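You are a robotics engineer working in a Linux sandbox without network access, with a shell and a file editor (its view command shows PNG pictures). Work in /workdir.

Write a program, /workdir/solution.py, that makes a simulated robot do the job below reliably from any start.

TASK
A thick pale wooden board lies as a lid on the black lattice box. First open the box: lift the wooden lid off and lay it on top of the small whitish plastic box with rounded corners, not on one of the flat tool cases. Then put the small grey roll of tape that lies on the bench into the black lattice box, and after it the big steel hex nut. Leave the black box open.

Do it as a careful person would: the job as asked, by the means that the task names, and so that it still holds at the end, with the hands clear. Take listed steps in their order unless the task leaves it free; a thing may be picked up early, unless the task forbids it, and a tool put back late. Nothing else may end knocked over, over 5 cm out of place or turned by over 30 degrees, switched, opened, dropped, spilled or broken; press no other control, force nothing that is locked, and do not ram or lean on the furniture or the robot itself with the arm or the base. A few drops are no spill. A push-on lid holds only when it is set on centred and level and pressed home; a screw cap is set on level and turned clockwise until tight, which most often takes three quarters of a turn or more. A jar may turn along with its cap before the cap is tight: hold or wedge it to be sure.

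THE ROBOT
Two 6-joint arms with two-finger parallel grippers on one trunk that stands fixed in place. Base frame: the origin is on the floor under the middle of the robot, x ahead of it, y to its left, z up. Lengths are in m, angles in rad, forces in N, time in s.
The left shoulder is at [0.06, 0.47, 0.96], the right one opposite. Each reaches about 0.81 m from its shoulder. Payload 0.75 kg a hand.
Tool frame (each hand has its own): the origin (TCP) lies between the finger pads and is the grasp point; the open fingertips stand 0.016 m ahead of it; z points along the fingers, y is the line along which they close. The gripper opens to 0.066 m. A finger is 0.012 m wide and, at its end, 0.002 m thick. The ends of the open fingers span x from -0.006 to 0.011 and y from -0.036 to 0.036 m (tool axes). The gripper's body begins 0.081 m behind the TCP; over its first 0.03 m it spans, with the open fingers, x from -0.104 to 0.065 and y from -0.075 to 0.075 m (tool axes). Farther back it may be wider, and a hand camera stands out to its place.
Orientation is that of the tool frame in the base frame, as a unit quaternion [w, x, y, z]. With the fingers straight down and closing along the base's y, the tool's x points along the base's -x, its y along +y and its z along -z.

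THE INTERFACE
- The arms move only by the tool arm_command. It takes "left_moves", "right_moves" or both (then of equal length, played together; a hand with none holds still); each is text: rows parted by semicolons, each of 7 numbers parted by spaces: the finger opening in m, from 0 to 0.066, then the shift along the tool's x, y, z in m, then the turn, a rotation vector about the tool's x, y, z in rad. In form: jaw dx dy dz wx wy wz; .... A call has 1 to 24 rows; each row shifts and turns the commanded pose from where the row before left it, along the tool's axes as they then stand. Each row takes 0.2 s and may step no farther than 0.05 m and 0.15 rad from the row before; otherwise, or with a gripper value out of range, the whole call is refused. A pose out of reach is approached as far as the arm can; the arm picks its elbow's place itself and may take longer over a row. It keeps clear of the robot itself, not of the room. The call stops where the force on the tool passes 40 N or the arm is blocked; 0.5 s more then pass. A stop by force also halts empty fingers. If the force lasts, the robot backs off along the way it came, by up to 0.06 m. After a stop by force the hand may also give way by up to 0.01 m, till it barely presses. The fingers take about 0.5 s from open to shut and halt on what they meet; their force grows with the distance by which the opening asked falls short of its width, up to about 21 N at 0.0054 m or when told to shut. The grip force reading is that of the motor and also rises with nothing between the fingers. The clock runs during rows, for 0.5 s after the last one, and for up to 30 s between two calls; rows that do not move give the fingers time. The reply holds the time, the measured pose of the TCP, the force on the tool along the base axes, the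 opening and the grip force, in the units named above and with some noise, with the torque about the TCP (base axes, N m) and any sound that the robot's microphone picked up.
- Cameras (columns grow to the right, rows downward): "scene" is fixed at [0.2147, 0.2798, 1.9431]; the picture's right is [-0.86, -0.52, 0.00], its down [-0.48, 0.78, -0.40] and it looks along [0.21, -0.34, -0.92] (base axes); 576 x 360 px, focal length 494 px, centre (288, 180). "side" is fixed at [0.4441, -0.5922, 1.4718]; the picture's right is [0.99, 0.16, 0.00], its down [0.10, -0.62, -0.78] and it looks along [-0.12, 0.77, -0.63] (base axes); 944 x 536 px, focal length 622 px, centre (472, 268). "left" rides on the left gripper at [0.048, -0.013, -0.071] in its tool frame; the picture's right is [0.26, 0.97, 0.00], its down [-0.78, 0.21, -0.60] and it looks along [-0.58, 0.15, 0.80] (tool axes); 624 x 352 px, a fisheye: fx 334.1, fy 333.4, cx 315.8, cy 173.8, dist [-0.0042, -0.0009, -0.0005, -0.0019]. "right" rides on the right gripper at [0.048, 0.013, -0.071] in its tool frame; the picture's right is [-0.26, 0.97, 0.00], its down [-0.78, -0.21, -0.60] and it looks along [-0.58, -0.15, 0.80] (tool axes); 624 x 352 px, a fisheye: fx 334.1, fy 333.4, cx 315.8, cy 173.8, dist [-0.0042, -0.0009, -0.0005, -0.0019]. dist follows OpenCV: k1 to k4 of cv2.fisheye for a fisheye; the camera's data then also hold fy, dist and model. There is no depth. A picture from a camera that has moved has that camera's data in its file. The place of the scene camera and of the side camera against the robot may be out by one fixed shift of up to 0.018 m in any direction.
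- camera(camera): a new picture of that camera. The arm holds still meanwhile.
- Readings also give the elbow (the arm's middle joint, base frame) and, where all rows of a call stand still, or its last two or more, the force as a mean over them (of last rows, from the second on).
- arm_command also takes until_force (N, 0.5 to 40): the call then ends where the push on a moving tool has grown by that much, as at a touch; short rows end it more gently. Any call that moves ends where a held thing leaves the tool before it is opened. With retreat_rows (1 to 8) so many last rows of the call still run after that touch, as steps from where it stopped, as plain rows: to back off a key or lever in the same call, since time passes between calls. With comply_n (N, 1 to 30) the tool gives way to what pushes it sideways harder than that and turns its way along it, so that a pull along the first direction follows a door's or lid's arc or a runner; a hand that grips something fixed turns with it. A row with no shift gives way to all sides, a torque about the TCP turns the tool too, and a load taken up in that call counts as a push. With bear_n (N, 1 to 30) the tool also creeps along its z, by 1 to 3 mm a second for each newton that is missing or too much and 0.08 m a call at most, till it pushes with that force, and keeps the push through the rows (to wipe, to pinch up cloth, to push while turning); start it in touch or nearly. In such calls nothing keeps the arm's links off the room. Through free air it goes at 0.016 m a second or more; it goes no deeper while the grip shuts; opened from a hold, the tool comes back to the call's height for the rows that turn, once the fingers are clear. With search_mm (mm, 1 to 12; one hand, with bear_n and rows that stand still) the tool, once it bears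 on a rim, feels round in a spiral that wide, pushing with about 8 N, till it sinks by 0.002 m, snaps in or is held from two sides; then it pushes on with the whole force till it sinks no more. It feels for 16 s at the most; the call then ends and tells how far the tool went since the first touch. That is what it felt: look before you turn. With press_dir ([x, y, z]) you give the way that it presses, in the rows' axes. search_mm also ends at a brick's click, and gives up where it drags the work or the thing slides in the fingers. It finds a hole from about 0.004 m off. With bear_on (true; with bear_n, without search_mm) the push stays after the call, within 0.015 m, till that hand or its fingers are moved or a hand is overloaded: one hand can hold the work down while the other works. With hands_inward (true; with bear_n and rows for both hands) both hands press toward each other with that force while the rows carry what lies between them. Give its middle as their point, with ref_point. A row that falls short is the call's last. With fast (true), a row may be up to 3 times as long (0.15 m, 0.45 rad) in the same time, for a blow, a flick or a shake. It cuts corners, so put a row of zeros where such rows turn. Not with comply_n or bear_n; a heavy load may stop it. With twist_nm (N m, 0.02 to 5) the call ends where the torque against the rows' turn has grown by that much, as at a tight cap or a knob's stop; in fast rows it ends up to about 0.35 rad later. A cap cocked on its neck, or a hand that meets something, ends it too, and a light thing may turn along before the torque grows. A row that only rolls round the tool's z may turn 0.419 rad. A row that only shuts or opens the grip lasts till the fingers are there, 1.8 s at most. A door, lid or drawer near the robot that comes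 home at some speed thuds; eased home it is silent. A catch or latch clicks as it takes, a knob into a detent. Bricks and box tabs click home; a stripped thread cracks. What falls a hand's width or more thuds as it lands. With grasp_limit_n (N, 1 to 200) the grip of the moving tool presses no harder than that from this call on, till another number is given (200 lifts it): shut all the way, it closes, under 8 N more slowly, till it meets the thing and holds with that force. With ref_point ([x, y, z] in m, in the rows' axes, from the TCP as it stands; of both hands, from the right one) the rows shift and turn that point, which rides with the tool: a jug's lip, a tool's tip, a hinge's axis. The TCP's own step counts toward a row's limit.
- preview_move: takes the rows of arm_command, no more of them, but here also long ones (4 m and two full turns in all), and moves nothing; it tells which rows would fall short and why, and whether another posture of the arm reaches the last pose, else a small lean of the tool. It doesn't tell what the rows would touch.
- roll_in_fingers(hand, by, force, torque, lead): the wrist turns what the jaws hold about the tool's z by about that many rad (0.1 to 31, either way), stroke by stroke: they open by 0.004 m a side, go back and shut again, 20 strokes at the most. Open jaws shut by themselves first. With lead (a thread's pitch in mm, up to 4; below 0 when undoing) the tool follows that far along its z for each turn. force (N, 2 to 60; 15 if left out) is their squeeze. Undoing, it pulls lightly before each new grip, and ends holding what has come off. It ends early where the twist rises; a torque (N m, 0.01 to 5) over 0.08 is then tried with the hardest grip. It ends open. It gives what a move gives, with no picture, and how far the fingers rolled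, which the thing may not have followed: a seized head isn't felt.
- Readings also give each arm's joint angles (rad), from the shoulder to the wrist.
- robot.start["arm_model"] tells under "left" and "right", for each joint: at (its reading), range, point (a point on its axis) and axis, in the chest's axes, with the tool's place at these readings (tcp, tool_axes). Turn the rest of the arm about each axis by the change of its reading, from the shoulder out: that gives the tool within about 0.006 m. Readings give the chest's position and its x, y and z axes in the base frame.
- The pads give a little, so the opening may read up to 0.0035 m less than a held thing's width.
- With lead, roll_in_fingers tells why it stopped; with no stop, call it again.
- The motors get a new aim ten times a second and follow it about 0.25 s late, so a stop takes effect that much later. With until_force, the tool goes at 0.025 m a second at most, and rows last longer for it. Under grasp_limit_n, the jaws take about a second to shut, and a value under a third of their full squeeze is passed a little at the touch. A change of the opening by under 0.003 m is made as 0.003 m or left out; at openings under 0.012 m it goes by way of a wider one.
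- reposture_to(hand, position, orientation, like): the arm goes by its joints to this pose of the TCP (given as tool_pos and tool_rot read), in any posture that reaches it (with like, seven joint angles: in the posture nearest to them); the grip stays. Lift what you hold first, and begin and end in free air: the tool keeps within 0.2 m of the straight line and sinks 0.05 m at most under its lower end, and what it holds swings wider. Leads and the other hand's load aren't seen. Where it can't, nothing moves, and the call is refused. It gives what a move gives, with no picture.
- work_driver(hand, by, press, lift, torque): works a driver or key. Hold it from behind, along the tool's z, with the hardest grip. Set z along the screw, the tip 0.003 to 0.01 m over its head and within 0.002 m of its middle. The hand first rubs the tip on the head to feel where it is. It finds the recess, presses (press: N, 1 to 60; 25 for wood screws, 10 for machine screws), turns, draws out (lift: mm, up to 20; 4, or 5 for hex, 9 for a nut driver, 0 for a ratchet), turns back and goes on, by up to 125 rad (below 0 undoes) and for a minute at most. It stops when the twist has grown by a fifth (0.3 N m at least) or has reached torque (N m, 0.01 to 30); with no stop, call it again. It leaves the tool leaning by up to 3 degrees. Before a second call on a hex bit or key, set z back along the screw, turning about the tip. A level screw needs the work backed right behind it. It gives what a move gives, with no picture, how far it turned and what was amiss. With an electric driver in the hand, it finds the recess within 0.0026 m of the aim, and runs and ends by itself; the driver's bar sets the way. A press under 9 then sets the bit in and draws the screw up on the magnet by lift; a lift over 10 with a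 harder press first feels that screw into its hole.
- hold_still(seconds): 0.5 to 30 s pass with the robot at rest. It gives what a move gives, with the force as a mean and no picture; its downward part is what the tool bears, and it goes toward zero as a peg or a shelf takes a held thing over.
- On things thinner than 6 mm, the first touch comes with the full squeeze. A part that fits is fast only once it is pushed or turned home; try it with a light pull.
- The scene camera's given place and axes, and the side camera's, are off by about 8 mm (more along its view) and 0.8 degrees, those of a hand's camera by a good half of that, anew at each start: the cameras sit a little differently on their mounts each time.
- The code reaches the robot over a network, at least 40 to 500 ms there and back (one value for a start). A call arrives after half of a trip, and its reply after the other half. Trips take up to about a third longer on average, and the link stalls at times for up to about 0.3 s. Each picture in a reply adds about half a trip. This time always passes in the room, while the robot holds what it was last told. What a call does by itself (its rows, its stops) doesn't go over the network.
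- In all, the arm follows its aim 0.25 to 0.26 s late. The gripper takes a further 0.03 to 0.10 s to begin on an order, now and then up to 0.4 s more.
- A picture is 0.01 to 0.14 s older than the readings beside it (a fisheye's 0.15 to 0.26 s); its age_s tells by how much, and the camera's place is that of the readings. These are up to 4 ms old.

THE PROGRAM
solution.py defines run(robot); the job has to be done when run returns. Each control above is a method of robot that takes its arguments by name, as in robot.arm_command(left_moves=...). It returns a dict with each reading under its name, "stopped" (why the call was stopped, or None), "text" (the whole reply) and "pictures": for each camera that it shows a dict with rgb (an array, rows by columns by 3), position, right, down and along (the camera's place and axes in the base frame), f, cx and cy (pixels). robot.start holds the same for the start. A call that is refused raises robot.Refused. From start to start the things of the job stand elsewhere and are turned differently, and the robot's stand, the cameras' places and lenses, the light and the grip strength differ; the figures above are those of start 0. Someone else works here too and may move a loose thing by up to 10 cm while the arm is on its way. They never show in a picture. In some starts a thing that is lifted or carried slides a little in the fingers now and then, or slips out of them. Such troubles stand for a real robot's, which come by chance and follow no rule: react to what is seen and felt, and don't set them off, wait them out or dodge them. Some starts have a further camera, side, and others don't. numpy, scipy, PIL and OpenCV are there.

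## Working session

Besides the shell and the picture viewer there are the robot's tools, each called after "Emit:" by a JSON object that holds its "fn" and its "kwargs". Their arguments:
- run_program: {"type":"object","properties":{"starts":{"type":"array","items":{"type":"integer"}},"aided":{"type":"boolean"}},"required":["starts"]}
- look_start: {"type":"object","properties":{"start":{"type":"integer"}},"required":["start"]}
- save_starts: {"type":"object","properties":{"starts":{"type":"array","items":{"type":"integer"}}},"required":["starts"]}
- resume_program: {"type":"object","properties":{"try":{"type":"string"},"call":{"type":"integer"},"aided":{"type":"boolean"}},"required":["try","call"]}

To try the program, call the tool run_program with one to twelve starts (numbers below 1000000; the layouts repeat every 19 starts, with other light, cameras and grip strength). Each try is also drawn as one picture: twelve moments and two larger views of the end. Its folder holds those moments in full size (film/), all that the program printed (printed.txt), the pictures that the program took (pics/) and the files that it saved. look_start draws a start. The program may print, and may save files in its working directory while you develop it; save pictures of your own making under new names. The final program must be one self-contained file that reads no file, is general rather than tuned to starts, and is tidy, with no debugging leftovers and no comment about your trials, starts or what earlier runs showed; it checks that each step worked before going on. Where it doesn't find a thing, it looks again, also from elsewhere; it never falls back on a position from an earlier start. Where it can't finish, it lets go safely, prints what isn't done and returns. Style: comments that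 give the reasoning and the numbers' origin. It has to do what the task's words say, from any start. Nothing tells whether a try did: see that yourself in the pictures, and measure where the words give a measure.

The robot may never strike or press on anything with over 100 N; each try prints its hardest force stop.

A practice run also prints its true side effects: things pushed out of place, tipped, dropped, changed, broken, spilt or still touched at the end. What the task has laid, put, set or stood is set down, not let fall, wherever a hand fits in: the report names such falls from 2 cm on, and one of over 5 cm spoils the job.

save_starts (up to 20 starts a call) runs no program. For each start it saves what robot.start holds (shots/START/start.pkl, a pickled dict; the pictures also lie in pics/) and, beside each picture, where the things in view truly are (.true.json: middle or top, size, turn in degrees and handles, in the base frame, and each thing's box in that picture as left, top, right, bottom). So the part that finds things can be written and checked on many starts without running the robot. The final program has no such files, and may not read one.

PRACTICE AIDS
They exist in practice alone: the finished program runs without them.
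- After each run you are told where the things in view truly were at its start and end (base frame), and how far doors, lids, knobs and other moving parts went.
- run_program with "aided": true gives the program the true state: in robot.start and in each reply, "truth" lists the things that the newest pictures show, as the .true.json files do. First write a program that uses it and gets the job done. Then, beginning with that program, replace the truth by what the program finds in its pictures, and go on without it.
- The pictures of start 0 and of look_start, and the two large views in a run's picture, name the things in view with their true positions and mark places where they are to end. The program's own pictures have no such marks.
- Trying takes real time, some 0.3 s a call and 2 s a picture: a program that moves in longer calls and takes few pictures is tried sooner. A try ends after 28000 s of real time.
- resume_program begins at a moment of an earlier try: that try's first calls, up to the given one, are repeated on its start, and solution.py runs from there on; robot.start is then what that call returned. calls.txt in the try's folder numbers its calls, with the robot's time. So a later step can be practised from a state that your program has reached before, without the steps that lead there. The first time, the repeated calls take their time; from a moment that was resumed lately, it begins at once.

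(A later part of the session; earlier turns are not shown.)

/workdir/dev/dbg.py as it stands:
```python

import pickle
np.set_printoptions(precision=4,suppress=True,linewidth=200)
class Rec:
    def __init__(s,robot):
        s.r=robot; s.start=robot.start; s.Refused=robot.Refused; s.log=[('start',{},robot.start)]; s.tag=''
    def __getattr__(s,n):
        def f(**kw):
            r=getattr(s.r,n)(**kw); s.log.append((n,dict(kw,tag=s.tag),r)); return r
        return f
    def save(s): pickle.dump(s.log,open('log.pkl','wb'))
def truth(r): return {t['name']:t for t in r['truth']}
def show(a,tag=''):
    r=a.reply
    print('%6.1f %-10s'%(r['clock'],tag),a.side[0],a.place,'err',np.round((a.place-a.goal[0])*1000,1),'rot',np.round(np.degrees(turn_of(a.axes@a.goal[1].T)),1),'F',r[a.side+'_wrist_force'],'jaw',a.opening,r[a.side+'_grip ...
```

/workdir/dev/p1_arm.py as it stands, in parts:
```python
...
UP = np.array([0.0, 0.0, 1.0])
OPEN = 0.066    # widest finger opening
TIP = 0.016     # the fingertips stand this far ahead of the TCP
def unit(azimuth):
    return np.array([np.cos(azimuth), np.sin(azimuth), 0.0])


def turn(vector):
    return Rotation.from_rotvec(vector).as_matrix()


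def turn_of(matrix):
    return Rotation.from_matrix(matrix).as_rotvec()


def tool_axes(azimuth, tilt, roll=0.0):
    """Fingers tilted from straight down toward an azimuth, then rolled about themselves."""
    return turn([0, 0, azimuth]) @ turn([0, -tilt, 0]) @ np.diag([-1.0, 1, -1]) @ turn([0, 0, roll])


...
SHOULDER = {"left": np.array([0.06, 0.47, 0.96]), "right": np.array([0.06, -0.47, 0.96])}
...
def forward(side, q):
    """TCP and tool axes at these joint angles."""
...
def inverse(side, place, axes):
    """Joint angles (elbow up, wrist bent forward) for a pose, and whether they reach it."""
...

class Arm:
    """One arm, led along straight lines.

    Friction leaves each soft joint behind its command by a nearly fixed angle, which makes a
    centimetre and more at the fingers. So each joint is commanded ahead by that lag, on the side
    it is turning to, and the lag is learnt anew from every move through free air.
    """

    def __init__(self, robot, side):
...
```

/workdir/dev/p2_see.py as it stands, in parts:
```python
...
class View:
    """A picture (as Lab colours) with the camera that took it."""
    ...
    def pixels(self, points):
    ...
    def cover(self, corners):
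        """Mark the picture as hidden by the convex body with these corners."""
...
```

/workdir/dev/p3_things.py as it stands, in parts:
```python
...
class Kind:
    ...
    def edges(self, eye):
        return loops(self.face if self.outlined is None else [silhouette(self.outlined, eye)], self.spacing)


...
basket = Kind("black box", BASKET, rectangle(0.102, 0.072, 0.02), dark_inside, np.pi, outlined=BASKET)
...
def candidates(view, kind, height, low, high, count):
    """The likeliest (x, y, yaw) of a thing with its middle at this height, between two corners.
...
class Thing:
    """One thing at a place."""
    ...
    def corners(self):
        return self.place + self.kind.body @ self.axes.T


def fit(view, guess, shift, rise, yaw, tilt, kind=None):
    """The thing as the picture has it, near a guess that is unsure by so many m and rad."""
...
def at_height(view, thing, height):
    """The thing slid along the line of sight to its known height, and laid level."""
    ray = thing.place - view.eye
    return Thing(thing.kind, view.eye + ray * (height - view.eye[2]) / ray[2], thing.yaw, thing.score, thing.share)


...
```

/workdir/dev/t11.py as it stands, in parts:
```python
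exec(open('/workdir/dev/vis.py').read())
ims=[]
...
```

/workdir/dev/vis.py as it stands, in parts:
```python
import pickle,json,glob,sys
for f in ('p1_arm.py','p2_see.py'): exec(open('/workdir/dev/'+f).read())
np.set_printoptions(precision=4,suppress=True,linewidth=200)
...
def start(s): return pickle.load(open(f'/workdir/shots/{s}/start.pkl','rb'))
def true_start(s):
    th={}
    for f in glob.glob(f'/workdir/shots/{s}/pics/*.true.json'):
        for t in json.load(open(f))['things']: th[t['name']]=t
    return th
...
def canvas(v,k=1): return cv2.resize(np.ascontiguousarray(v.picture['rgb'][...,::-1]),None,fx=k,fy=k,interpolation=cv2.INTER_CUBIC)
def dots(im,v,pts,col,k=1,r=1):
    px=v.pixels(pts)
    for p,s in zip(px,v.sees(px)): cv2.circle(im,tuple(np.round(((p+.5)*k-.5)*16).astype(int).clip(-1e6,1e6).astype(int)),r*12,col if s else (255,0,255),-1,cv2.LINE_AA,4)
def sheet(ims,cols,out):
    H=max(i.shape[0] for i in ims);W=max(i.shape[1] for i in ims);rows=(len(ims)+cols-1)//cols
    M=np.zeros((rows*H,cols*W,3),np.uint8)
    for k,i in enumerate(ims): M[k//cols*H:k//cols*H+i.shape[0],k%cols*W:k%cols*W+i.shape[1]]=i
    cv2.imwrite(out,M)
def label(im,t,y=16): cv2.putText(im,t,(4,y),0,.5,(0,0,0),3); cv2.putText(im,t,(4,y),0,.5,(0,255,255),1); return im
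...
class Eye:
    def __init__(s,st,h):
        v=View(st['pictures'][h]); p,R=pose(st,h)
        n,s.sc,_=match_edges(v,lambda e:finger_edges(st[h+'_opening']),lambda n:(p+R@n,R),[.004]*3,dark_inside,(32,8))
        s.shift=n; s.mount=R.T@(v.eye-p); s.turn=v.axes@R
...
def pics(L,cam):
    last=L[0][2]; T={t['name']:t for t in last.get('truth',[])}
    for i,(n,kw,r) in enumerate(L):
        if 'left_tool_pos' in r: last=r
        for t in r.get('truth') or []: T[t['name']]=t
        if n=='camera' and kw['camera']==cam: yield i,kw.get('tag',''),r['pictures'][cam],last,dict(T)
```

View /workdir/dev/m1.png

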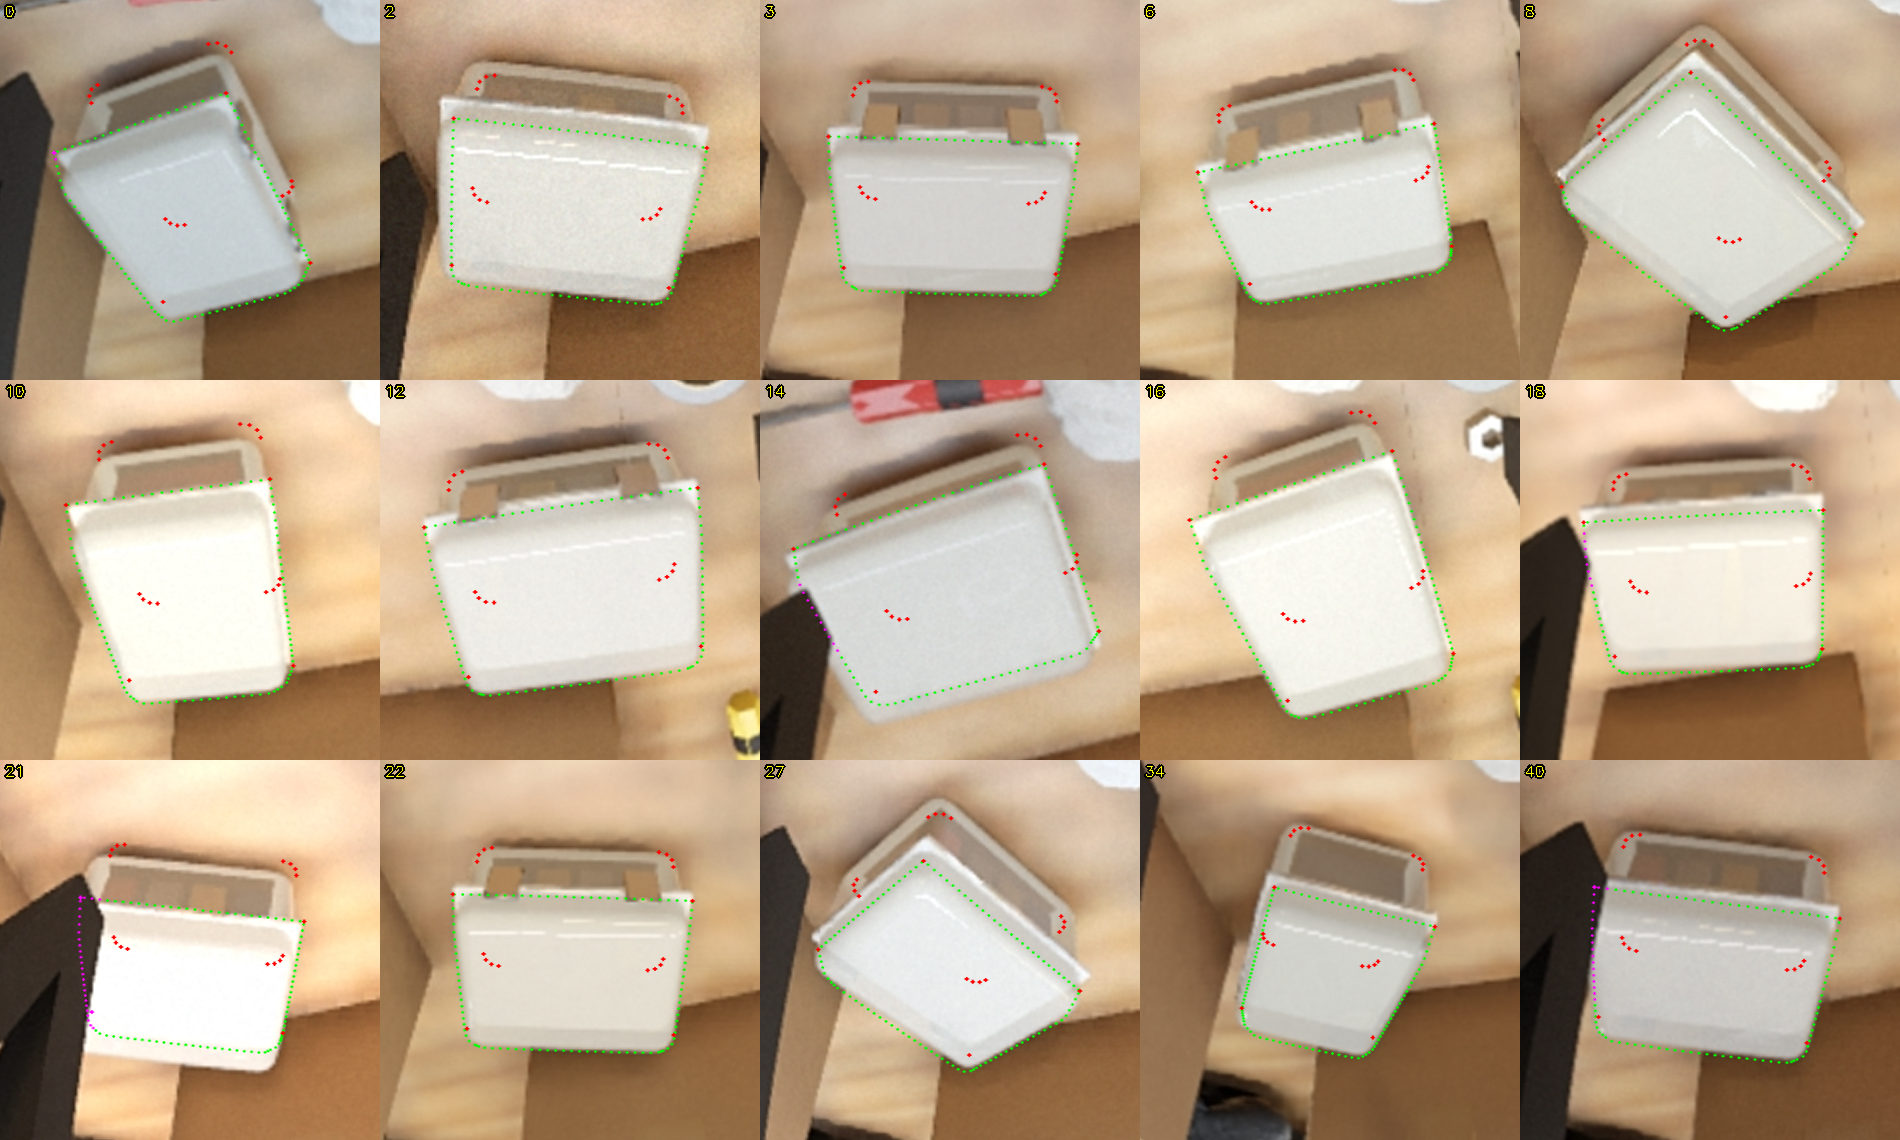

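```bash
cd /workdir/dev; python - <<'EOF'
s=open('p1_arm.py').read()
i=s.index('class Arm:')
s=s[:i]+'''def leaned(side, place, axes):
    """The pose with the fingers leant outward just as far as it takes to reach it."""
    axis = np.cross(place - SHOULDER[side], UP)
    for angle in np.arange(0, 1.0, 0.04):
        tried = turn(angle * axis / np.linalg.norm(axis)) @ axes
        if inverse(side, place, tried)[1]:
            return place, tried
    return place, axes


class Arm:
    """One arm, led along straight lines.

    Weight and friction leave each soft joint off its command, by a centimetre and more at the
    fingers. So each joint is commanded ahead by its sag, and by its friction on the side that it
    is turning to. Both are learnt anew from every move through free air.
    """

    FRICTION = np.array([3, 18, 6, 2, 4, 3]) * 1e-3     # rad; rather too little than too much
    SLACK = np.array([2, 2, 3, 6, 6, 10]) * 1e-3        # rad that make about 1 mm at the fingers

    def __init__(self, robot, side):
        self.robot, self.side = robot, side
        self.jaw = OPEN
        self.sag, self.friction = np.zeros(6), self.FRICTION.copy()
        self.read(robot.start)
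        self.take_over()

    def read(self, reply):
        self.reply = reply
        self.place = np.array(reply[self.side + "_tool_pos"], float)
        self.axes = Rotation.from_quat(np.roll(reply[self.side + "_tool_rot"], -1)).as_matrix()
        self.opening = reply[self.side + "_opening"]
        self.q = inverse(self.side, self.place, self.axes)[0]

    def take_over(self):
        """At the start and after a stop, the robot's aim is the pose that it reads."""
        self.aim = self.goal = (self.place, self.axes)
        self.sense = np.zeros(6)

    def send(self, poses, **options):
        """Play these commanded poses as rows; False if the robot stopped on the way."""
        for first in range(0, len(poses), 24):
            rows = []
            for place, axes in poses[first:first + 24]:
                back = self.aim[1].T
                rows.append([self.jaw, *(back @ (place - self.aim[0])), *turn_of(back @ axes)])
                self.aim = (place, axes)
            text = "; ".join(" ".join("%.6f" % v for v in row) for row in rows)
            self.read(self.robot.arm_command(**{self.side + "_moves": text}, **options))
            if self.reply["stopped"] or any("reach" in key for key in self.reply):
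                print("%s arm stopped: %s" % (self.side, self.reply["stopped"] or "out of reach"))
                self.take_over()
                return False
        return True

    def way(self, stations, step, swing):
        """Joint angles along straight lines through the stations, easing in and out of each."""
        angles, last = [], self.goal
        for place, axes in stations:
            q0, q1 = inverse(self.side, *last)[0], inverse(self.side, place, axes)[0]
            count = int(1.5 * max(np.linalg.norm(place - last[0]) / step, np.abs(q1 - q0).max() / swing)) + 1
            small = turn_of(last[1].T @ axes)
            for u in 0.5 - 0.5 * np.cos(np.arange(1, count + 1) * np.pi / count):
                # In a wide turn the hand goes as the joints would, which keeps the wrist in its ranges.
                between = (last[1] @ turn(u * small) if np.abs(q1 - q0)[3:].max() < 1.0
                           else forward(self.side, q0 + u * (q1 - q0))[1])
                angles.append(inverse(self.side, last[0] + u * (place - last[0]), between)[0])
            last = (place, axes)
        return angles

    def move(self, *stations, step=0.04, swing=0.13, free=True, **options):
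        """Go through the stations (TCP, axes), with rows of about step m and swing rad at most."""
        angles = self.way(stations, step, swing)
        before = self.q.copy() if free else inverse(self.side, *self.goal)[0]
        poses, old_sense, turned = [], self.sense.copy(), np.zeros(6, bool)
        for q in angles:
            turning = np.abs(q - before) > self.SLACK
            self.sense[turning], before[turning] = np.sign(q - before)[turning], q[turning]
            turned |= turning
            pose = forward(self.side, q + self.sag + self.sense * self.friction)
            poses += split(poses[-1] if poses else self.aim, pose, max(1.2 * step, 0.012))
        self.goal = stations[-1]
        if not self.send(poses + poses[-1:], **options):
            return False
        if free:
            # What is missing after a joint has turned round may be friction as well as sag.
            missing = np.clip(angles[-1] - self.q, -0.03, 0.03) * turned
            friction = np.clip(self.friction + 0.4 * missing * self.sense * (self.sense != old_sense),
                               0.5 * self.FRICTION, 1.6 * self.FRICTION)
            self.sag = np.clip(self.sag + missing - (friction - self.friction) * self.sense, -0.07, 0.07)
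            self.friction = friction
        return True

    def settle(self, within=0.0025, tries=3):
        """Repeat the last goal, with what was just learnt, till the reading agrees with it."""
        for _ in range(tries):
            if np.linalg.norm(self.place - self.goal[0]) < within:
                break
            if not self.move(self.goal, step=0.01):
                return False
        return True

    def grip(self, jaw, **options):
        self.jaw = jaw
        return self.send([self.aim] * 3, **options)


def split(start, end, step):
    """Poses from start to end, in steps within what a row allows (0.05 m, 0.15 rad)."""
    shift, spin = end[0] - start[0], turn_of(start[1].T @ end[1])
    count = int(max(np.linalg.norm(shift) / min(step, 0.049), np.linalg.norm(spin) / 0.147)) + 1
    return [(start[0] + u * shift, start[1] @ turn(u * spin)) for u in np.arange(1, count + 1) / count]
'''
open('p1_arm.py','w').write(s)
EOF
cat > e9.py <<'EOF'
rad=np.radians
def run(robot):
    robot=Rec(robot)
    try:
        L,R=Arm(robot,'left'),Arm(robot,'right')
        T={}
        def tr(cam='scene',tag=''):
            robot.tag=tag; T.update(truth(robot.camera(camera=cam))); print('   ',tag,[(T[k]['centre'],T[k]['yaw'],T[k]['tilt']) for k in('shelf board','plastic basket') if k in T])
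        parkL=(np.array([.24,.56,1.14]),tool_axes(.46,0)); parkR=(np.array([.2,-.52,1.14]),tool_axes(-.35,0))
        L.move(parkL); show(L); R.move(parkR); show(R); tr(tag='park')
        k=np.array(T['plastic basket']['centre']); c=np.array(T['shelf board']['centre'])
        u=unit(rad(T['plastic basket']['yaw'])); u=u if u@unit(.6)<0 else -u
        d=c-SHOULDER['left']; az=np.arctan2(d[1],d[0])
        for stroke in range(2):
            c=np.array(T['shelf board']['centre'])
            A=tool_axes(az,rad(5)); L.jaw=OPEN; L.move((c+.15*UP-.1*unit(az),A)); show(L); tr('left','over')
            A=tool_axes(az,rad(25)); top=c+.02*UP-TIP*A[:,2]-.01*u
            L.jaw=0; L.move((top+.05*UP,A),(top+.012*UP,A),step=.025); show(L); L.settle(); show(L)
            L.move((top-.008*UP,A),step=.005,free=False); show(L,'press')
            s0=(c-k)@u
            for i in range(1,8):
                if (np.array(T['shelf board']['centre'])-k)@u>.07 or (stroke==0 and i>5): break
                L.move((top-.008*UP+i*.012*u,A),step=.008,free=False); show(L,'drag'); tr('left','drag'); print('   finger',round((L.place-top)@u,4),'board',round((np.array(T['shelf board']['centre'])-k)@u-s0,4))
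            L.move((L.goal[0]+.06*UP,A),step=.015,free=False); show(L); tr('left','up')
        L.jaw=OPEN; L.move((L.goal[0]+.1*UP,A),parkL); show(L); tr(tag='dragged')
        print(L.sag,L.friction)
    finally: robot.save()
EOF
cat p1_arm.py dbg.py e9.py > ../solution.py
```

```text
(no output)
```

Emit:
{"fn": "run_program", "kwargs": {"starts": [0,6], "aided": true}}

```text
start 0: the program ran to its end; ended at 53 s after 44 calls; force stops 0; side effects: none; picture: runs/015_start0/film.png
truly, at the start (base frame, m): shelf board middle [0.52, 0.13, 0.92], turned 90.0 degrees; screw assortment box middle [0.459, -0.217, 0.855], turned -176.0 degrees; tape roll middle [0.39, 0.0, 0.827], turned 0.0 degrees; plastic basket middle [0.52, 0.13, 0.855], turned 0.0 degrees; hex nut middle [0.473, 0.012, 0.816], turned -152.0 degrees; screwdriver middle [0.334, -0.211, 0.821], turned 80.0 degrees; bundled rag middle [0.359, -0.08, 0.827], turned 0.0 degrees; bundled rain hat middle [0.502, 0.712, 0.856], turned 20.0 degrees; work glove middle [0.427, 0.483, 0.852], turned 100.0 degrees; work glove middle [0.408, 0.478, 0.824], turned 70.0 degrees; parts list sheet middle [0.42, 0.97, 0.81], its own corners [[0.327, 0.835, 0.81], [0.527, 0.845, 0.81], [0.513, 1.105, 0.81], [0.313, 1.095, 0.81]], 100% lying open; cardboard box middle [0.435, -0.45, 0.91], turned 2.0 degrees; bottle middle [0.67, 0.83, 0.875], turned 0.0 degrees; box middle [0.61, 0.99, 0.89], turned 5.0 degrees; pump guide sheet middle [0.351, 0.214, 0.81], its own corners [[0.296, 0.12, 0.81], [0.416, 0.127, 0.81], [0.405, 0.307, 0.81], [0.285, 0.3, 0.811]], 100% lying open
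truly, at the end (base frame, m): shelf board middle [0.467, 0.135, 0.92], turned 97.0 degrees; screw assortment box middle [0.459, -0.217, 0.855], turned -176.0 degrees; tape roll middle [0.39, 0.0, 0.827], turned 0.0 degrees; plastic basket middle [0.52, 0.13, 0.855], turned 0.0 degrees; hex nut middle [0.473, 0.012, 0.816], turned -152.0 degrees; cardboard box middle [0.435, -0.45, 0.91], turned 2.0 degrees; work glove middle [0.427, 0.483, 0.852], turned 100.0 degrees; work glove middle [0.408, 0.478, 0.824], turned 70.0 degrees; shopping bag middle [0.51, -0.705, 0.974]; hex bolt middle [0.348, 0.342, 0.817], turned 30.0 degrees; bundled rain hat middle [0.502, 0.712, 0.856], turned 20.0 degrees
-8.6] jaw 0.0655 0.1 
    over [([0.494, 0.13, 0.92], 91.0, 0), ([0.52, 0.13, 0.855], 0.0, 0)]
  31.5            l [0.5019 0.1372 0.9793] err [ 3.3  3.2 12.8] rot [-0.7 -0.7  0.2] F [2.9, -4.0, 6.9] jaw 0.0 16.5 
  33.6            l [0.4981 0.1333 0.965 ] err [-0.5 -0.7 -1.5] rot [ 0.2  0.  -0.3] F [0.1, -0.8, 4.9] jaw 0.0 17.1 
  35.7 press      l [0.5012 0.1327 0.9594] err [ 2.6 -1.3 12.9] rot [-1.  -1.4 -0.1] F [8.6, -7.8, 20.1] jaw 0.0 16.6 
  37.3 drag       l [0.4922 0.1354 0.9598] err [ 5.6  1.4 13.3] rot [-1.  -1.7  0.2] F [19.3, -11.3, 10.5] jaw 0.0 16.6 
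    drag [([0.493, 0.131, 0.92], 91.0, 0), ([0.52, 0.13, 0.855], 0.0, 0)]
   finger 0.0064 board 0.001
  38.7 drag       l [0.4812 0.1362 0.9596] err [ 6.6  2.2 13.1] rot [-0.9 -1.9  0.4] F [17.7, -11.0, 10.0] jaw 0.0 16.6 
    drag [([0.489, 0.131, 0.92], 92.0, 0), ([0.52, 0.13, 0.855], 0.0, 0)]
   finger 0.0174 board 0.005
  40.1 drag       l [0.4692 0.1363 0.9598] err [ 6.6  2.3 13.3] rot [-0.9 -1.9  0.4] F [18.0, -10.6, 11.1] jaw 0.0 17.1 
    drag [([0.487, 0.131, 0.92], 92.0, 0), ([0.52, 0.13, 0.855], 0.0, 0)]
   finger 0.0294 board 0.007
  41.5 drag       l [0.456  0.1361 0.9597] err [ 5.4  2.1 13.2] rot [-0.9 -1.9  0.4] F [17.7, -11.6, 10.2] jaw 0.0 16.5 
    drag [([0.482, 0.131, 0.92], 92.0, 0), ([0.52, 0.13, 0.855], 0.0, 0)]
   finger 0.0426 board 0.012
  43.0 drag       l [0.4456 0.1363 0.9597] err [ 7.   2.3 13.2] rot [-0.9 -1.9  0.4] F [16.9, -10.7, 8.9] jaw 0.0 16.6 
    drag [([0.481, 0.131, 0.92], 92.0, 0), ([0.52, 0.13, 0.855], 0.0, 0)]
   finger 0.053 board 0.013
  44.4 drag       l [0.4337 0.1363 0.9599] err [ 7.1  2.3 13.4] rot [-1.  -1.9  0.3] F [16.8, -10.5, 10.7] jaw 0.0 16.6 
    drag [([0.474, 0.133, 0.92], 94.0, 0), ([0.52, 0.13, 0.855], 0.0, 0)]
   finger 0.0649 board 0.02
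  45.8 drag       l [0.4209 0.136  0.9598] err [ 6.3  2.  13.3] rot [-1.  -2.   0.2] F [15.9, -10.8, 10.9] jaw 0.0 16.6 
    drag [([0.468, 0.135, 0.92], 97.0, 0), ([0.52, 0.13, 0.855], 0.0, 0)]
   finger 0.0777 board 0.026
  47.8            l [0.4119 0.1331 1.0001] err [-2.7 -0.9 -6.4] rot [ 0.9  0.8 -0.1] F [-0.2, 1.6, -10.9] jaw 0.0 16.4 
    up [([0.467, 0.135, 0.92], 97.0, 0), ([0.52, 0.13, 0.855], 0.0, 0)]
  53.1            l [0.2384 0.5536 1.143 ] err [-1.6 -6.4  3. ] rot [-0.4 -1.3 -0.7] F [-6.1, -5.5, -14.0] jaw 0.066 0.0 
    dragged [([0.467, 0.135, 0.92], 97.0, 0), ([0.52, 0.13, 0.855], 0.0, 0)]
[ 0.0108 -0.0073 -0.0017 -0.0025 -0.0013  0.0094] [0.0048 0.0237 0.0096 0.0032 0.0064 0.0034]

start 6: the program ran to its end; ended at 58 s after 45 calls; force stops 0; side effects: none; picture: runs/015_start6/film.png
truly, at the start (base frame, m): shelf board middle [0.536, 0.118, 0.92], turned 2.0 degrees; screw assortment box middle [0.502, -0.117, 0.855], turned -92.0 degrees; tape roll middle [0.39, 0.05, 0.827], turned 0.0 degrees; plastic basket middle [0.536, 0.118, 0.855], turned -88.0 degrees; hex nut middle [0.311, 0.128, 0.816], turned 68.0 degrees; screwdriver middle [0.334, -0.161, 0.821], turned 80.0 degrees; bundled rag middle [0.359, -0.03, 0.827], turned 0.0 degrees; pump guide sheet middle [0.351, 0.264, 0.81], its own corners [[0.296, 0.17, 0.81], [0.416, 0.177, 0.81], [0.405, 0.357, 0.81], [0.285, 0.35, 0.811]], 100% lying open; hex bolt middle [0.348, 0.392, 0.817], turned 30.0 degrees; cardboard box middle [0.435, -0.4, 0.91], turned 2.0 degrees; work glove middle [0.549, 0.328, 0.824], turned 92.0 degrees; work glove middle [0.427, 0.533, 0.852], turned 100.0 degrees
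truly, at the end (base frame, m): shelf board middle [0.541, 0.097, 0.92], turned 2.0 degrees; screw assortment box middle [0.502, -0.117, 0.855], turned -92.0 degrees; tape roll middle [0.39, 0.05, 0.827], turned 0.0 degrees; plastic basket middle [0.536, 0.118, 0.855], turned -88.0 degrees; hex nut middle [0.311, 0.128, 0.816], turned 68.0 degrees; work glove middle [0.427, 0.533, 0.852], turned 100.0 degrees; cardboard box middle [0.435, -0.4, 0.91], turned 2.0 degrees; work glove middle [0.408, 0.528, 0.824], turned 70.0 degrees; shopping bag middle [0.51, -0.655, 0.974]; hex bolt middle [0.348, 0.392, 0.817], turned 30.0 degrees; bundled rain hat middle [0.502, 0.762, 0.856], turned 20.0 degrees
er [([0.538, 0.111, 0.92], 2.0, 0), ([0.536, 0.118, 0.855], -88.0, 0)]
  32.7            l [0.5345 0.1246 0.9721] err [ 2.3 -0.4  5.6] rot [-0.1 -0.4 -0.1] F [1.6, -1.7, 6.2] jaw 0.0 20.5 
  35.7            l [0.5335 0.1258 0.9687] err [1.3 0.8 2.2] rot [ 0.3 -0.1 -0.1] F [-14.7, 10.4, -2.9] jaw 0.0 20.6 
  37.9 press      l [0.5344 0.1244 0.9592] err [ 2.2 -0.6 12.7] rot [-1.  -1.5 -0. ] F [7.4, -5.5, 17.6] jaw 0.0 19.9 
  39.3 drag       l [0.5359 0.1165 0.9594] err [ 3.3  3.5 12.9] rot [-0.5 -1.5  0. ] F [-13.7, 13.3, 6.3] jaw 0.0 20.3 
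    drag [([0.539, 0.11, 0.92], 2.0, 0), ([0.536, 0.118, 0.855], -88.0, 0)]
   finger 0.0086 board 0.001
  40.8 drag       l [0.5363 0.1059 0.9596] err [ 3.2  4.9 13.1] rot [-0.3 -1.4 -0.1] F [-14.1, 15.3, 3.5] jaw 0.0 20.2 
    drag [([0.539, 0.109, 0.92], 2.0, 0), ([0.536, 0.118, 0.855], -88.0, 0)]
   finger 0.0192 board 0.002
  42.3 drag       l [0.5372 0.0933 0.9594] err [ 3.7  4.3 12.9] rot [-0.3 -1.4 -0.1] F [-13.9, 15.1, 3.5] jaw 0.0 20.5 
    drag [([0.539, 0.107, 0.92], 2.0, 0), ([0.536, 0.118, 0.855], -88.0, 0)]
   finger 0.0319 board 0.004
  43.8 drag       l [0.5373 0.0819 0.9595] err [ 3.4  4.9 13. ] rot [-0.3 -1.4 -0.1] F [-15.0, 15.9, 4.3] jaw 0.0 20.4 
    drag [([0.54, 0.103, 0.92], 2.0, 0), ([0.536, 0.118, 0.855], -88.0, 0)]
   finger 0.0433 board 0.0081
  45.3 drag       l [0.5382 0.07   0.9593] err [ 3.9  4.9 12.8] rot [-0.3 -1.4 -0.1] F [-15.6, 16.5, 4.5] jaw 0.0 20.8 
    drag [([0.54, 0.101, 0.92], 2.0, 0), ([0.536, 0.118, 0.855], -88.0, 0)]
   finger 0.0552 board 0.0101
  46.8 drag       l [0.5389 0.0579 0.9595] err [ 4.2  4.8 13. ] rot [-0.3 -1.4 -0.1] F [-17.2, 17.8, 2.9] jaw 0.0 20.5 
    drag [([0.54, 0.099, 0.92], 2.0, 0), ([0.536, 0.118, 0.855], -88.0, 0)]
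   finger 0.0673 board 0.0121
  48.4 drag       l [0.5396 0.0464 0.9593] err [ 4.5  5.3 12.8] rot [-0.4 -1.4 -0. ] F [-16.5, 20.4, 2.2] jaw 0.0 20.1 
    drag [([0.541, 0.097, 0.92], 2.0, 0), ([0.536, 0.118, 0.855], -88.0, 0)]
   finger 0.0788 board 0.0141
  50.7            l [0.5314 0.0443 0.999 ] err [-3.7  3.2 -7.5] rot [ 0.6  0.3 -0.4] F [11.8, -11.8, -1.0] jaw 0.0 20.3 
    up [([0.541, 0.097, 0.92], 2.0, 0), ([0.536, 0.118, 0.855], -88.0, 0)]
  57.6            l [0.2392 0.5606 1.1358] err [-0.8  0.6 -4.2] rot [-0.6 -0.4 -0.3] F [-5.7, -4.5, -9.0] jaw 0.0655 0.1 
    dragged [([0.541, 0.097, 0.92], 2.0, 0), ([0.536, 0.118, 0.855], -88.0, 0)]
[-0.0187 -0.0175 -0.0034  0.0162 -0.0003 -0.0168] [0.0015 0.0208 0.0065 0.001  0.0064 0.0018]
```

```bash
cd /workdir; grep -E "finger|press" runs/015_start0/printed.txt | cut -c1-170; echo; grep -E "finger|press" runs/015_start6/printed.txt | cut -c1-170; ls runs; python - <<'EOF'
import cv2,glob,numpy as np
fs=sorted(glob.glob('/workdir/runs/015_start6/film/*'))
print(fs)
EOF
```

```text
  17.2 press      l [0.5269 0.1315 0.9593] err [ 2.3 -2.5 12.8] rot [-0.7 -1.3 -0.5] F [8.9, -4.3, 18.4] jaw 0.0 14.2 
   finger 0.0047 board 0.0
   finger 0.0163 board 0.006
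   finger 0.0277 board 0.011
   finger 0.0392 board 0.019
   finger 0.0522 board 0.025
  35.7 press      l [0.5012 0.1327 0.9594] err [ 2.6 -1.3 12.9] rot [-1.  -1.4 -0.1] F [8.6, -7.8, 20.1] jaw 0.0 16.6 
   finger 0.0064 board 0.001
   finger 0.0174 board 0.005
   finger 0.0294 board 0.007
   finger 0.0426 board 0.012
   finger 0.053 board 0.013
   finger 0.0649 board 0.02
   finger 0.0777 board 0.026

  17.7 press      l [0.5322 0.1307 0.9591] err [ 2.  -1.3 12.6] rot [-1.  -1.5 -0.4] F [5.6, -5.6, 18.0] jaw 0.0 20.5 
   finger 0.0101 board 0.001
   finger 0.022 board 0.003
   finger 0.0326 board 0.0051
   finger 0.0445 board 0.0061
   finger 0.057 board 0.0071
  37.9 press      l [0.5344 0.1244 0.9592] err [ 2.2 -0.6 12.7] rot [-1.  -1.5 -0. ] F [7.4, -5.5, 17.6] jaw 0.0 19.9 
   finger 0.0086 board 0.001
   finger 0.0192 board 0.002
   finger 0.0319 board 0.004
   finger 0.0433 board 0.0081
   finger 0.0552 board 0.0101
   finger 0.0673 board 0.0121
   finger 0.0788 board 0.0141
002_start0
003_start16
004_start16
005_start16
006_start16
007_start16
008_start10
009_start16
010_start16
011_start16
012_start0
012_start6
015_start0
015_start6
['/workdir/runs/015_start6/film/00_0s.png', '/workdir/runs/015_start6/film/01_8s.png', '/workdir/runs/015_start6/film/02_8s.png', '/workdir/runs/015_start6/film/03_16s.png', '/workdir/runs/015_start6/film/04_21s.png', '/workdir/runs/015_start6/film/05_27s.png', '/workdir/runs/015_start6/film/06_38s.png', '/workdir/runs/015_start6/film/07_44s.png', '/workdir/runs/015_start6/film/08_51s.png', '/workdir/runs/015_start6/film/09_56s.png', '/workdir/runs/015_start6/film/10_58s.png', '/workdir/runs/015_start6/film/11_58s.png']
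```

View /workdir/runs/015_start6/film.png

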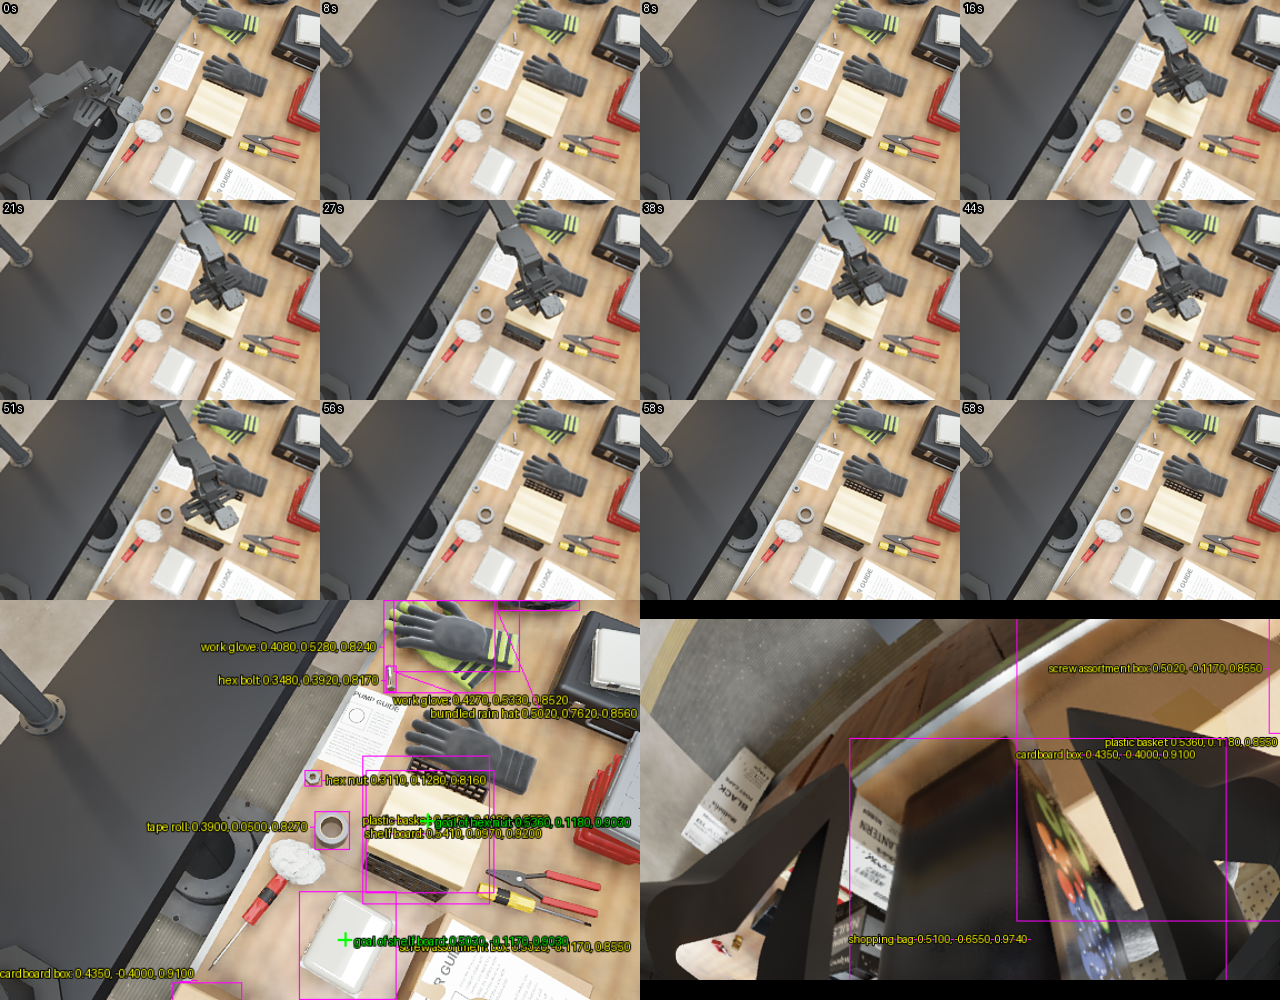

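```bash
cd /workdir/dev; cat > t12.py <<'EOF'
exec(open('/workdir/dev/vis.py').read())
ims=[]
def one(name,pic,T):
    v=View(pic); c=np.array(T['shelf board']['centre']); k=np.array(T['plastic basket']['centre'])
    x,y,yaw,s0=candidates(v,board,.92,(.2,-.38),(.72,.36),1)[0]
    b=at_height(v,fit(v,Thing(board,[x,y,.92],yaw),.005,.012,.08,.01),.92); off=b.place-c
    v.cover(b.corners())
    C=candidates(v,basket,.855,b.place[:2]-.12,b.place[:2]+.12,3); out=[]
    for x,y,yaw,s0 in C[:2]:
        t=fit(v,Thing(basket,[x,y,.855],yaw),.006,.01,.06,.01); u=at_height(v,t,.855)
        out.append('%.2f/%.2f/%.2f e %4.0f %4.0f %4.1f'%(s0,t.score,t.share,*((u.place-k-off)[:2]*1000),np.degrees((u.yaw-rad(T['plastic basket']['yaw'])+np.pi/2)%np.pi-np.pi/2)))
        if len(out)==1:
            im=canvas(v,3); dots(im,v,t.place+basket.edges((v.eye-t.place)@t.axes)[0]@t.axes.T,(0,255,0),3); px=(v.pixels(t.place[None])[0]*3).astype(int)
            im=cv2.copyMakeBorder(im,200,200,200,200,0); ims.append(label(im[px[1]:px[1]+400,px[0]:px[0]+400].copy(),name))
    print(name,'board yaw err %4.1f'%np.degrees((b.yaw-rad(T['shelf board']['yaw'])+np.pi/2)%np.pi-np.pi/2),' | '.join(out))
for s in range(0,38): one(str(s),start(s)['pictures']['scene'],true_start(s%19))
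for f in('012_start0','012_start6','015_start0','015_start6'):
    L=pickle.load(open(f'../runs/{f}/log.pkl','rb'))
    for i,tag,pic,last,T in pics(L,'scene'):
        if tag in('dragged',): one(f,pic,T)
sheet(ims[:11]+ims[-4:],5,'m1.png')
EOF
python t12.py
```

```text
0 board yaw err  0.4 0.49/0.48/0.81 e   -6   94  0.6 | 0.44/0.48/0.74 e  -40   68 -86.6
1 board yaw err  0.4 0.56/0.86/0.61 e   -0   -1  0.4 | 0.49/0.58/0.80 e    1   87  0.6
2 board yaw err -0.2 0.48/0.76/0.53 e   -1   -1 -0.1 | 0.46/0.46/0.75 e  -15  103  3.5
3 board yaw err -0.3 0.43/0.78/0.61 e   -1   -2 -0.3 | 0.38/0.27/0.72 e   20  122 32.2
4 board yaw err  0.1 0.49/0.45/0.78 e   -4   98 -1.3 | 0.49/0.63/0.80 e   -1    2  0.6
5 board yaw err  0.5 0.44/0.41/0.73 e  -52  -14 -76.6 | 0.43/0.43/0.71 e  -13  -35 10.1
6 board yaw err  0.1 0.42/0.73/0.60 e    0   -0  0.0 | 0.39/0.30/0.69 e  -30  113 -37.4
7 board yaw err -1.0 0.58/0.84/0.81 e   -0   -0 -0.5 | 0.49/0.66/0.73 e  -26   33 88.4
8 board yaw err  0.8 0.52/0.84/0.52 e   -0    3  0.8 | 0.45/0.58/0.63 e  -99  -24 -80.9
9 board yaw err -0.0 0.48/0.52/0.72 e   -1   77  1.5 | 0.43/0.51/0.72 e  -35   -2 82.9
10 board yaw err  0.1 0.46/0.60/0.80 e  -22   -0  0.6 | 0.42/0.45/0.79 e   10  -29 -90.0
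11 board yaw err  0.9 0.45/0.46/0.77 e    7   78  0.5 | 0.45/0.71/0.57 e   -2   -1  0.7
12 board yaw err  0.5 0.54/0.62/0.60 e    3   -3  0.5 | 0.49/0.44/0.78 e   19   88  2.8
13 board yaw err -0.9 0.47/0.48/0.79 e   10   98 -2.2 | 0.44/0.46/0.73 e  -40   63 -86.8
14 board yaw err -0.1 0.52/0.71/0.62 e   -1   -0 -0.4 | 0.48/0.38/0.73 e    2   85 -1.3
15 board yaw err  0.5 0.53/0.80/0.80 e   -1    3  0.2 | 0.43/0.42/0.73 e  -34  -27 -88.6
16 board yaw err  0.4 0.54/0.84/0.62 e    1   -1  0.1 | 0.48/0.53/0.61 e  -28   40 88.7
17 board yaw err  1.0 0.45/0.45/0.64 e  -31   76 48.9 | 0.44/0.46/0.78 e   12   72 -0.0
18 board yaw err -1.7 0.56/0.87/0.61 e   -1   -1 -2.0 | 0.44/0.49/0.80 e    1   76 -0.6
19 board yaw err -0.7 0.54/0.78/0.60 e   -0    0 -0.8 | 0.43/0.51/0.77 e   -2   78 -0.9
20 board yaw err  0.4 0.59/0.78/0.81 e    0   -5  0.6 | 0.51/0.56/0.80 e    1   78  0.7
21 board yaw err -1.1 0.62/0.82/0.82 e    0   -0 -0.9 | 0.50/0.67/0.75 e  -27   34 88.6
22 board yaw err -0.1 0.44/0.86/0.61 e   -0   -3 -0.4 | 0.40/0.42/0.56 e  -25   86 -13.3
23 board yaw err -0.4 0.58/0.81/0.82 e   -0    0 -0.6 | 0.51/0.49/0.82 e   -2  108  2.7
24 board yaw err  0.6 0.52/0.83/0.62 e   -0   -1  0.4 | 0.47/0.48/0.62 e  -31   55 89.1
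25 board yaw err -0.8 0.41/0.73/0.59 e   -0    1 -0.8 | 0.40/0.36/0.72 e  -49  -44 -89.2
26 board yaw err  0.4 0.49/0.49/0.72 e  -43   30 89.0 | 0.46/0.59/0.80 e    0   -3 -0.6
27 board yaw err  0.2 0.52/0.86/0.81 e    0   -0  0.3 | 0.45/0.51/0.56 e   -3  -32 89.9
28 board yaw err -0.5 0.42/0.44/0.68 e  -44   -6 87.0 | 0.41/0.45/0.62 e  -51   39 -86.4
29 board yaw err  0.0 0.41/0.54/0.80 e  -21   -0  0.5 | 0.39/0.42/0.68 e  -67  102  4.9
30 board yaw err -0.3 0.59/0.77/0.82 e    0   -1 -0.1 | 0.51/0.56/0.80 e    1   66 -0.1
31 board yaw err -0.2 0.49/0.58/0.70 e  -44   31 88.8 | 0.45/0.45/0.70 e  -45  -39 87.4
32 board yaw err -0.3 0.44/0.65/0.56 e   -3   -1  0.2 | 0.40/0.34/0.74 e   -1   59  9.4
33 board yaw err -0.3 0.50/0.55/0.82 e   -3  -16  0.6 | 0.47/0.43/0.73 e    6   92 -6.4
34 board yaw err -0.3 0.49/0.57/0.73 e   -5   80  1.0 | 0.45/0.52/0.70 e  -38   52 -87.3
35 board yaw err -0.1 0.56/0.84/0.59 e    1    0 -0.0 | 0.48/0.56/0.77 e    3   83 -1.5
36 board yaw err -0.5 0.59/0.75/0.81 e   -0   -2 -0.3 | 0.52/0.56/0.70 e  -35   30 -86.3
37 board yaw err -0.5 0.50/0.79/0.54 e   -1   -0 -0.3 | 0.48/0.50/0.80 e   23  102 -1.2
012_start0 board yaw err  1.0 0.48/0.43/0.67 e   -2   98  0.1 | 0.45/0.88/0.36 e   -0   -1  1.0
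012_start6 board yaw err  0.7 0.42/0.71/0.47 e    0   -3  0.5 | 0.38/0.30/0.62 e   57  -18 44.9
015_start0 board yaw err  0.1 0.48/0.43/0.67 e   -3   96  0.3 | 0.47/0.88/0.38 e   -1    0  0.8
015_start6 board yaw err  0.7 0.40/0.42/0.67 e  -48   88  0.7 | 0.39/0.82/0.60 e    1   -2 -0.0
```

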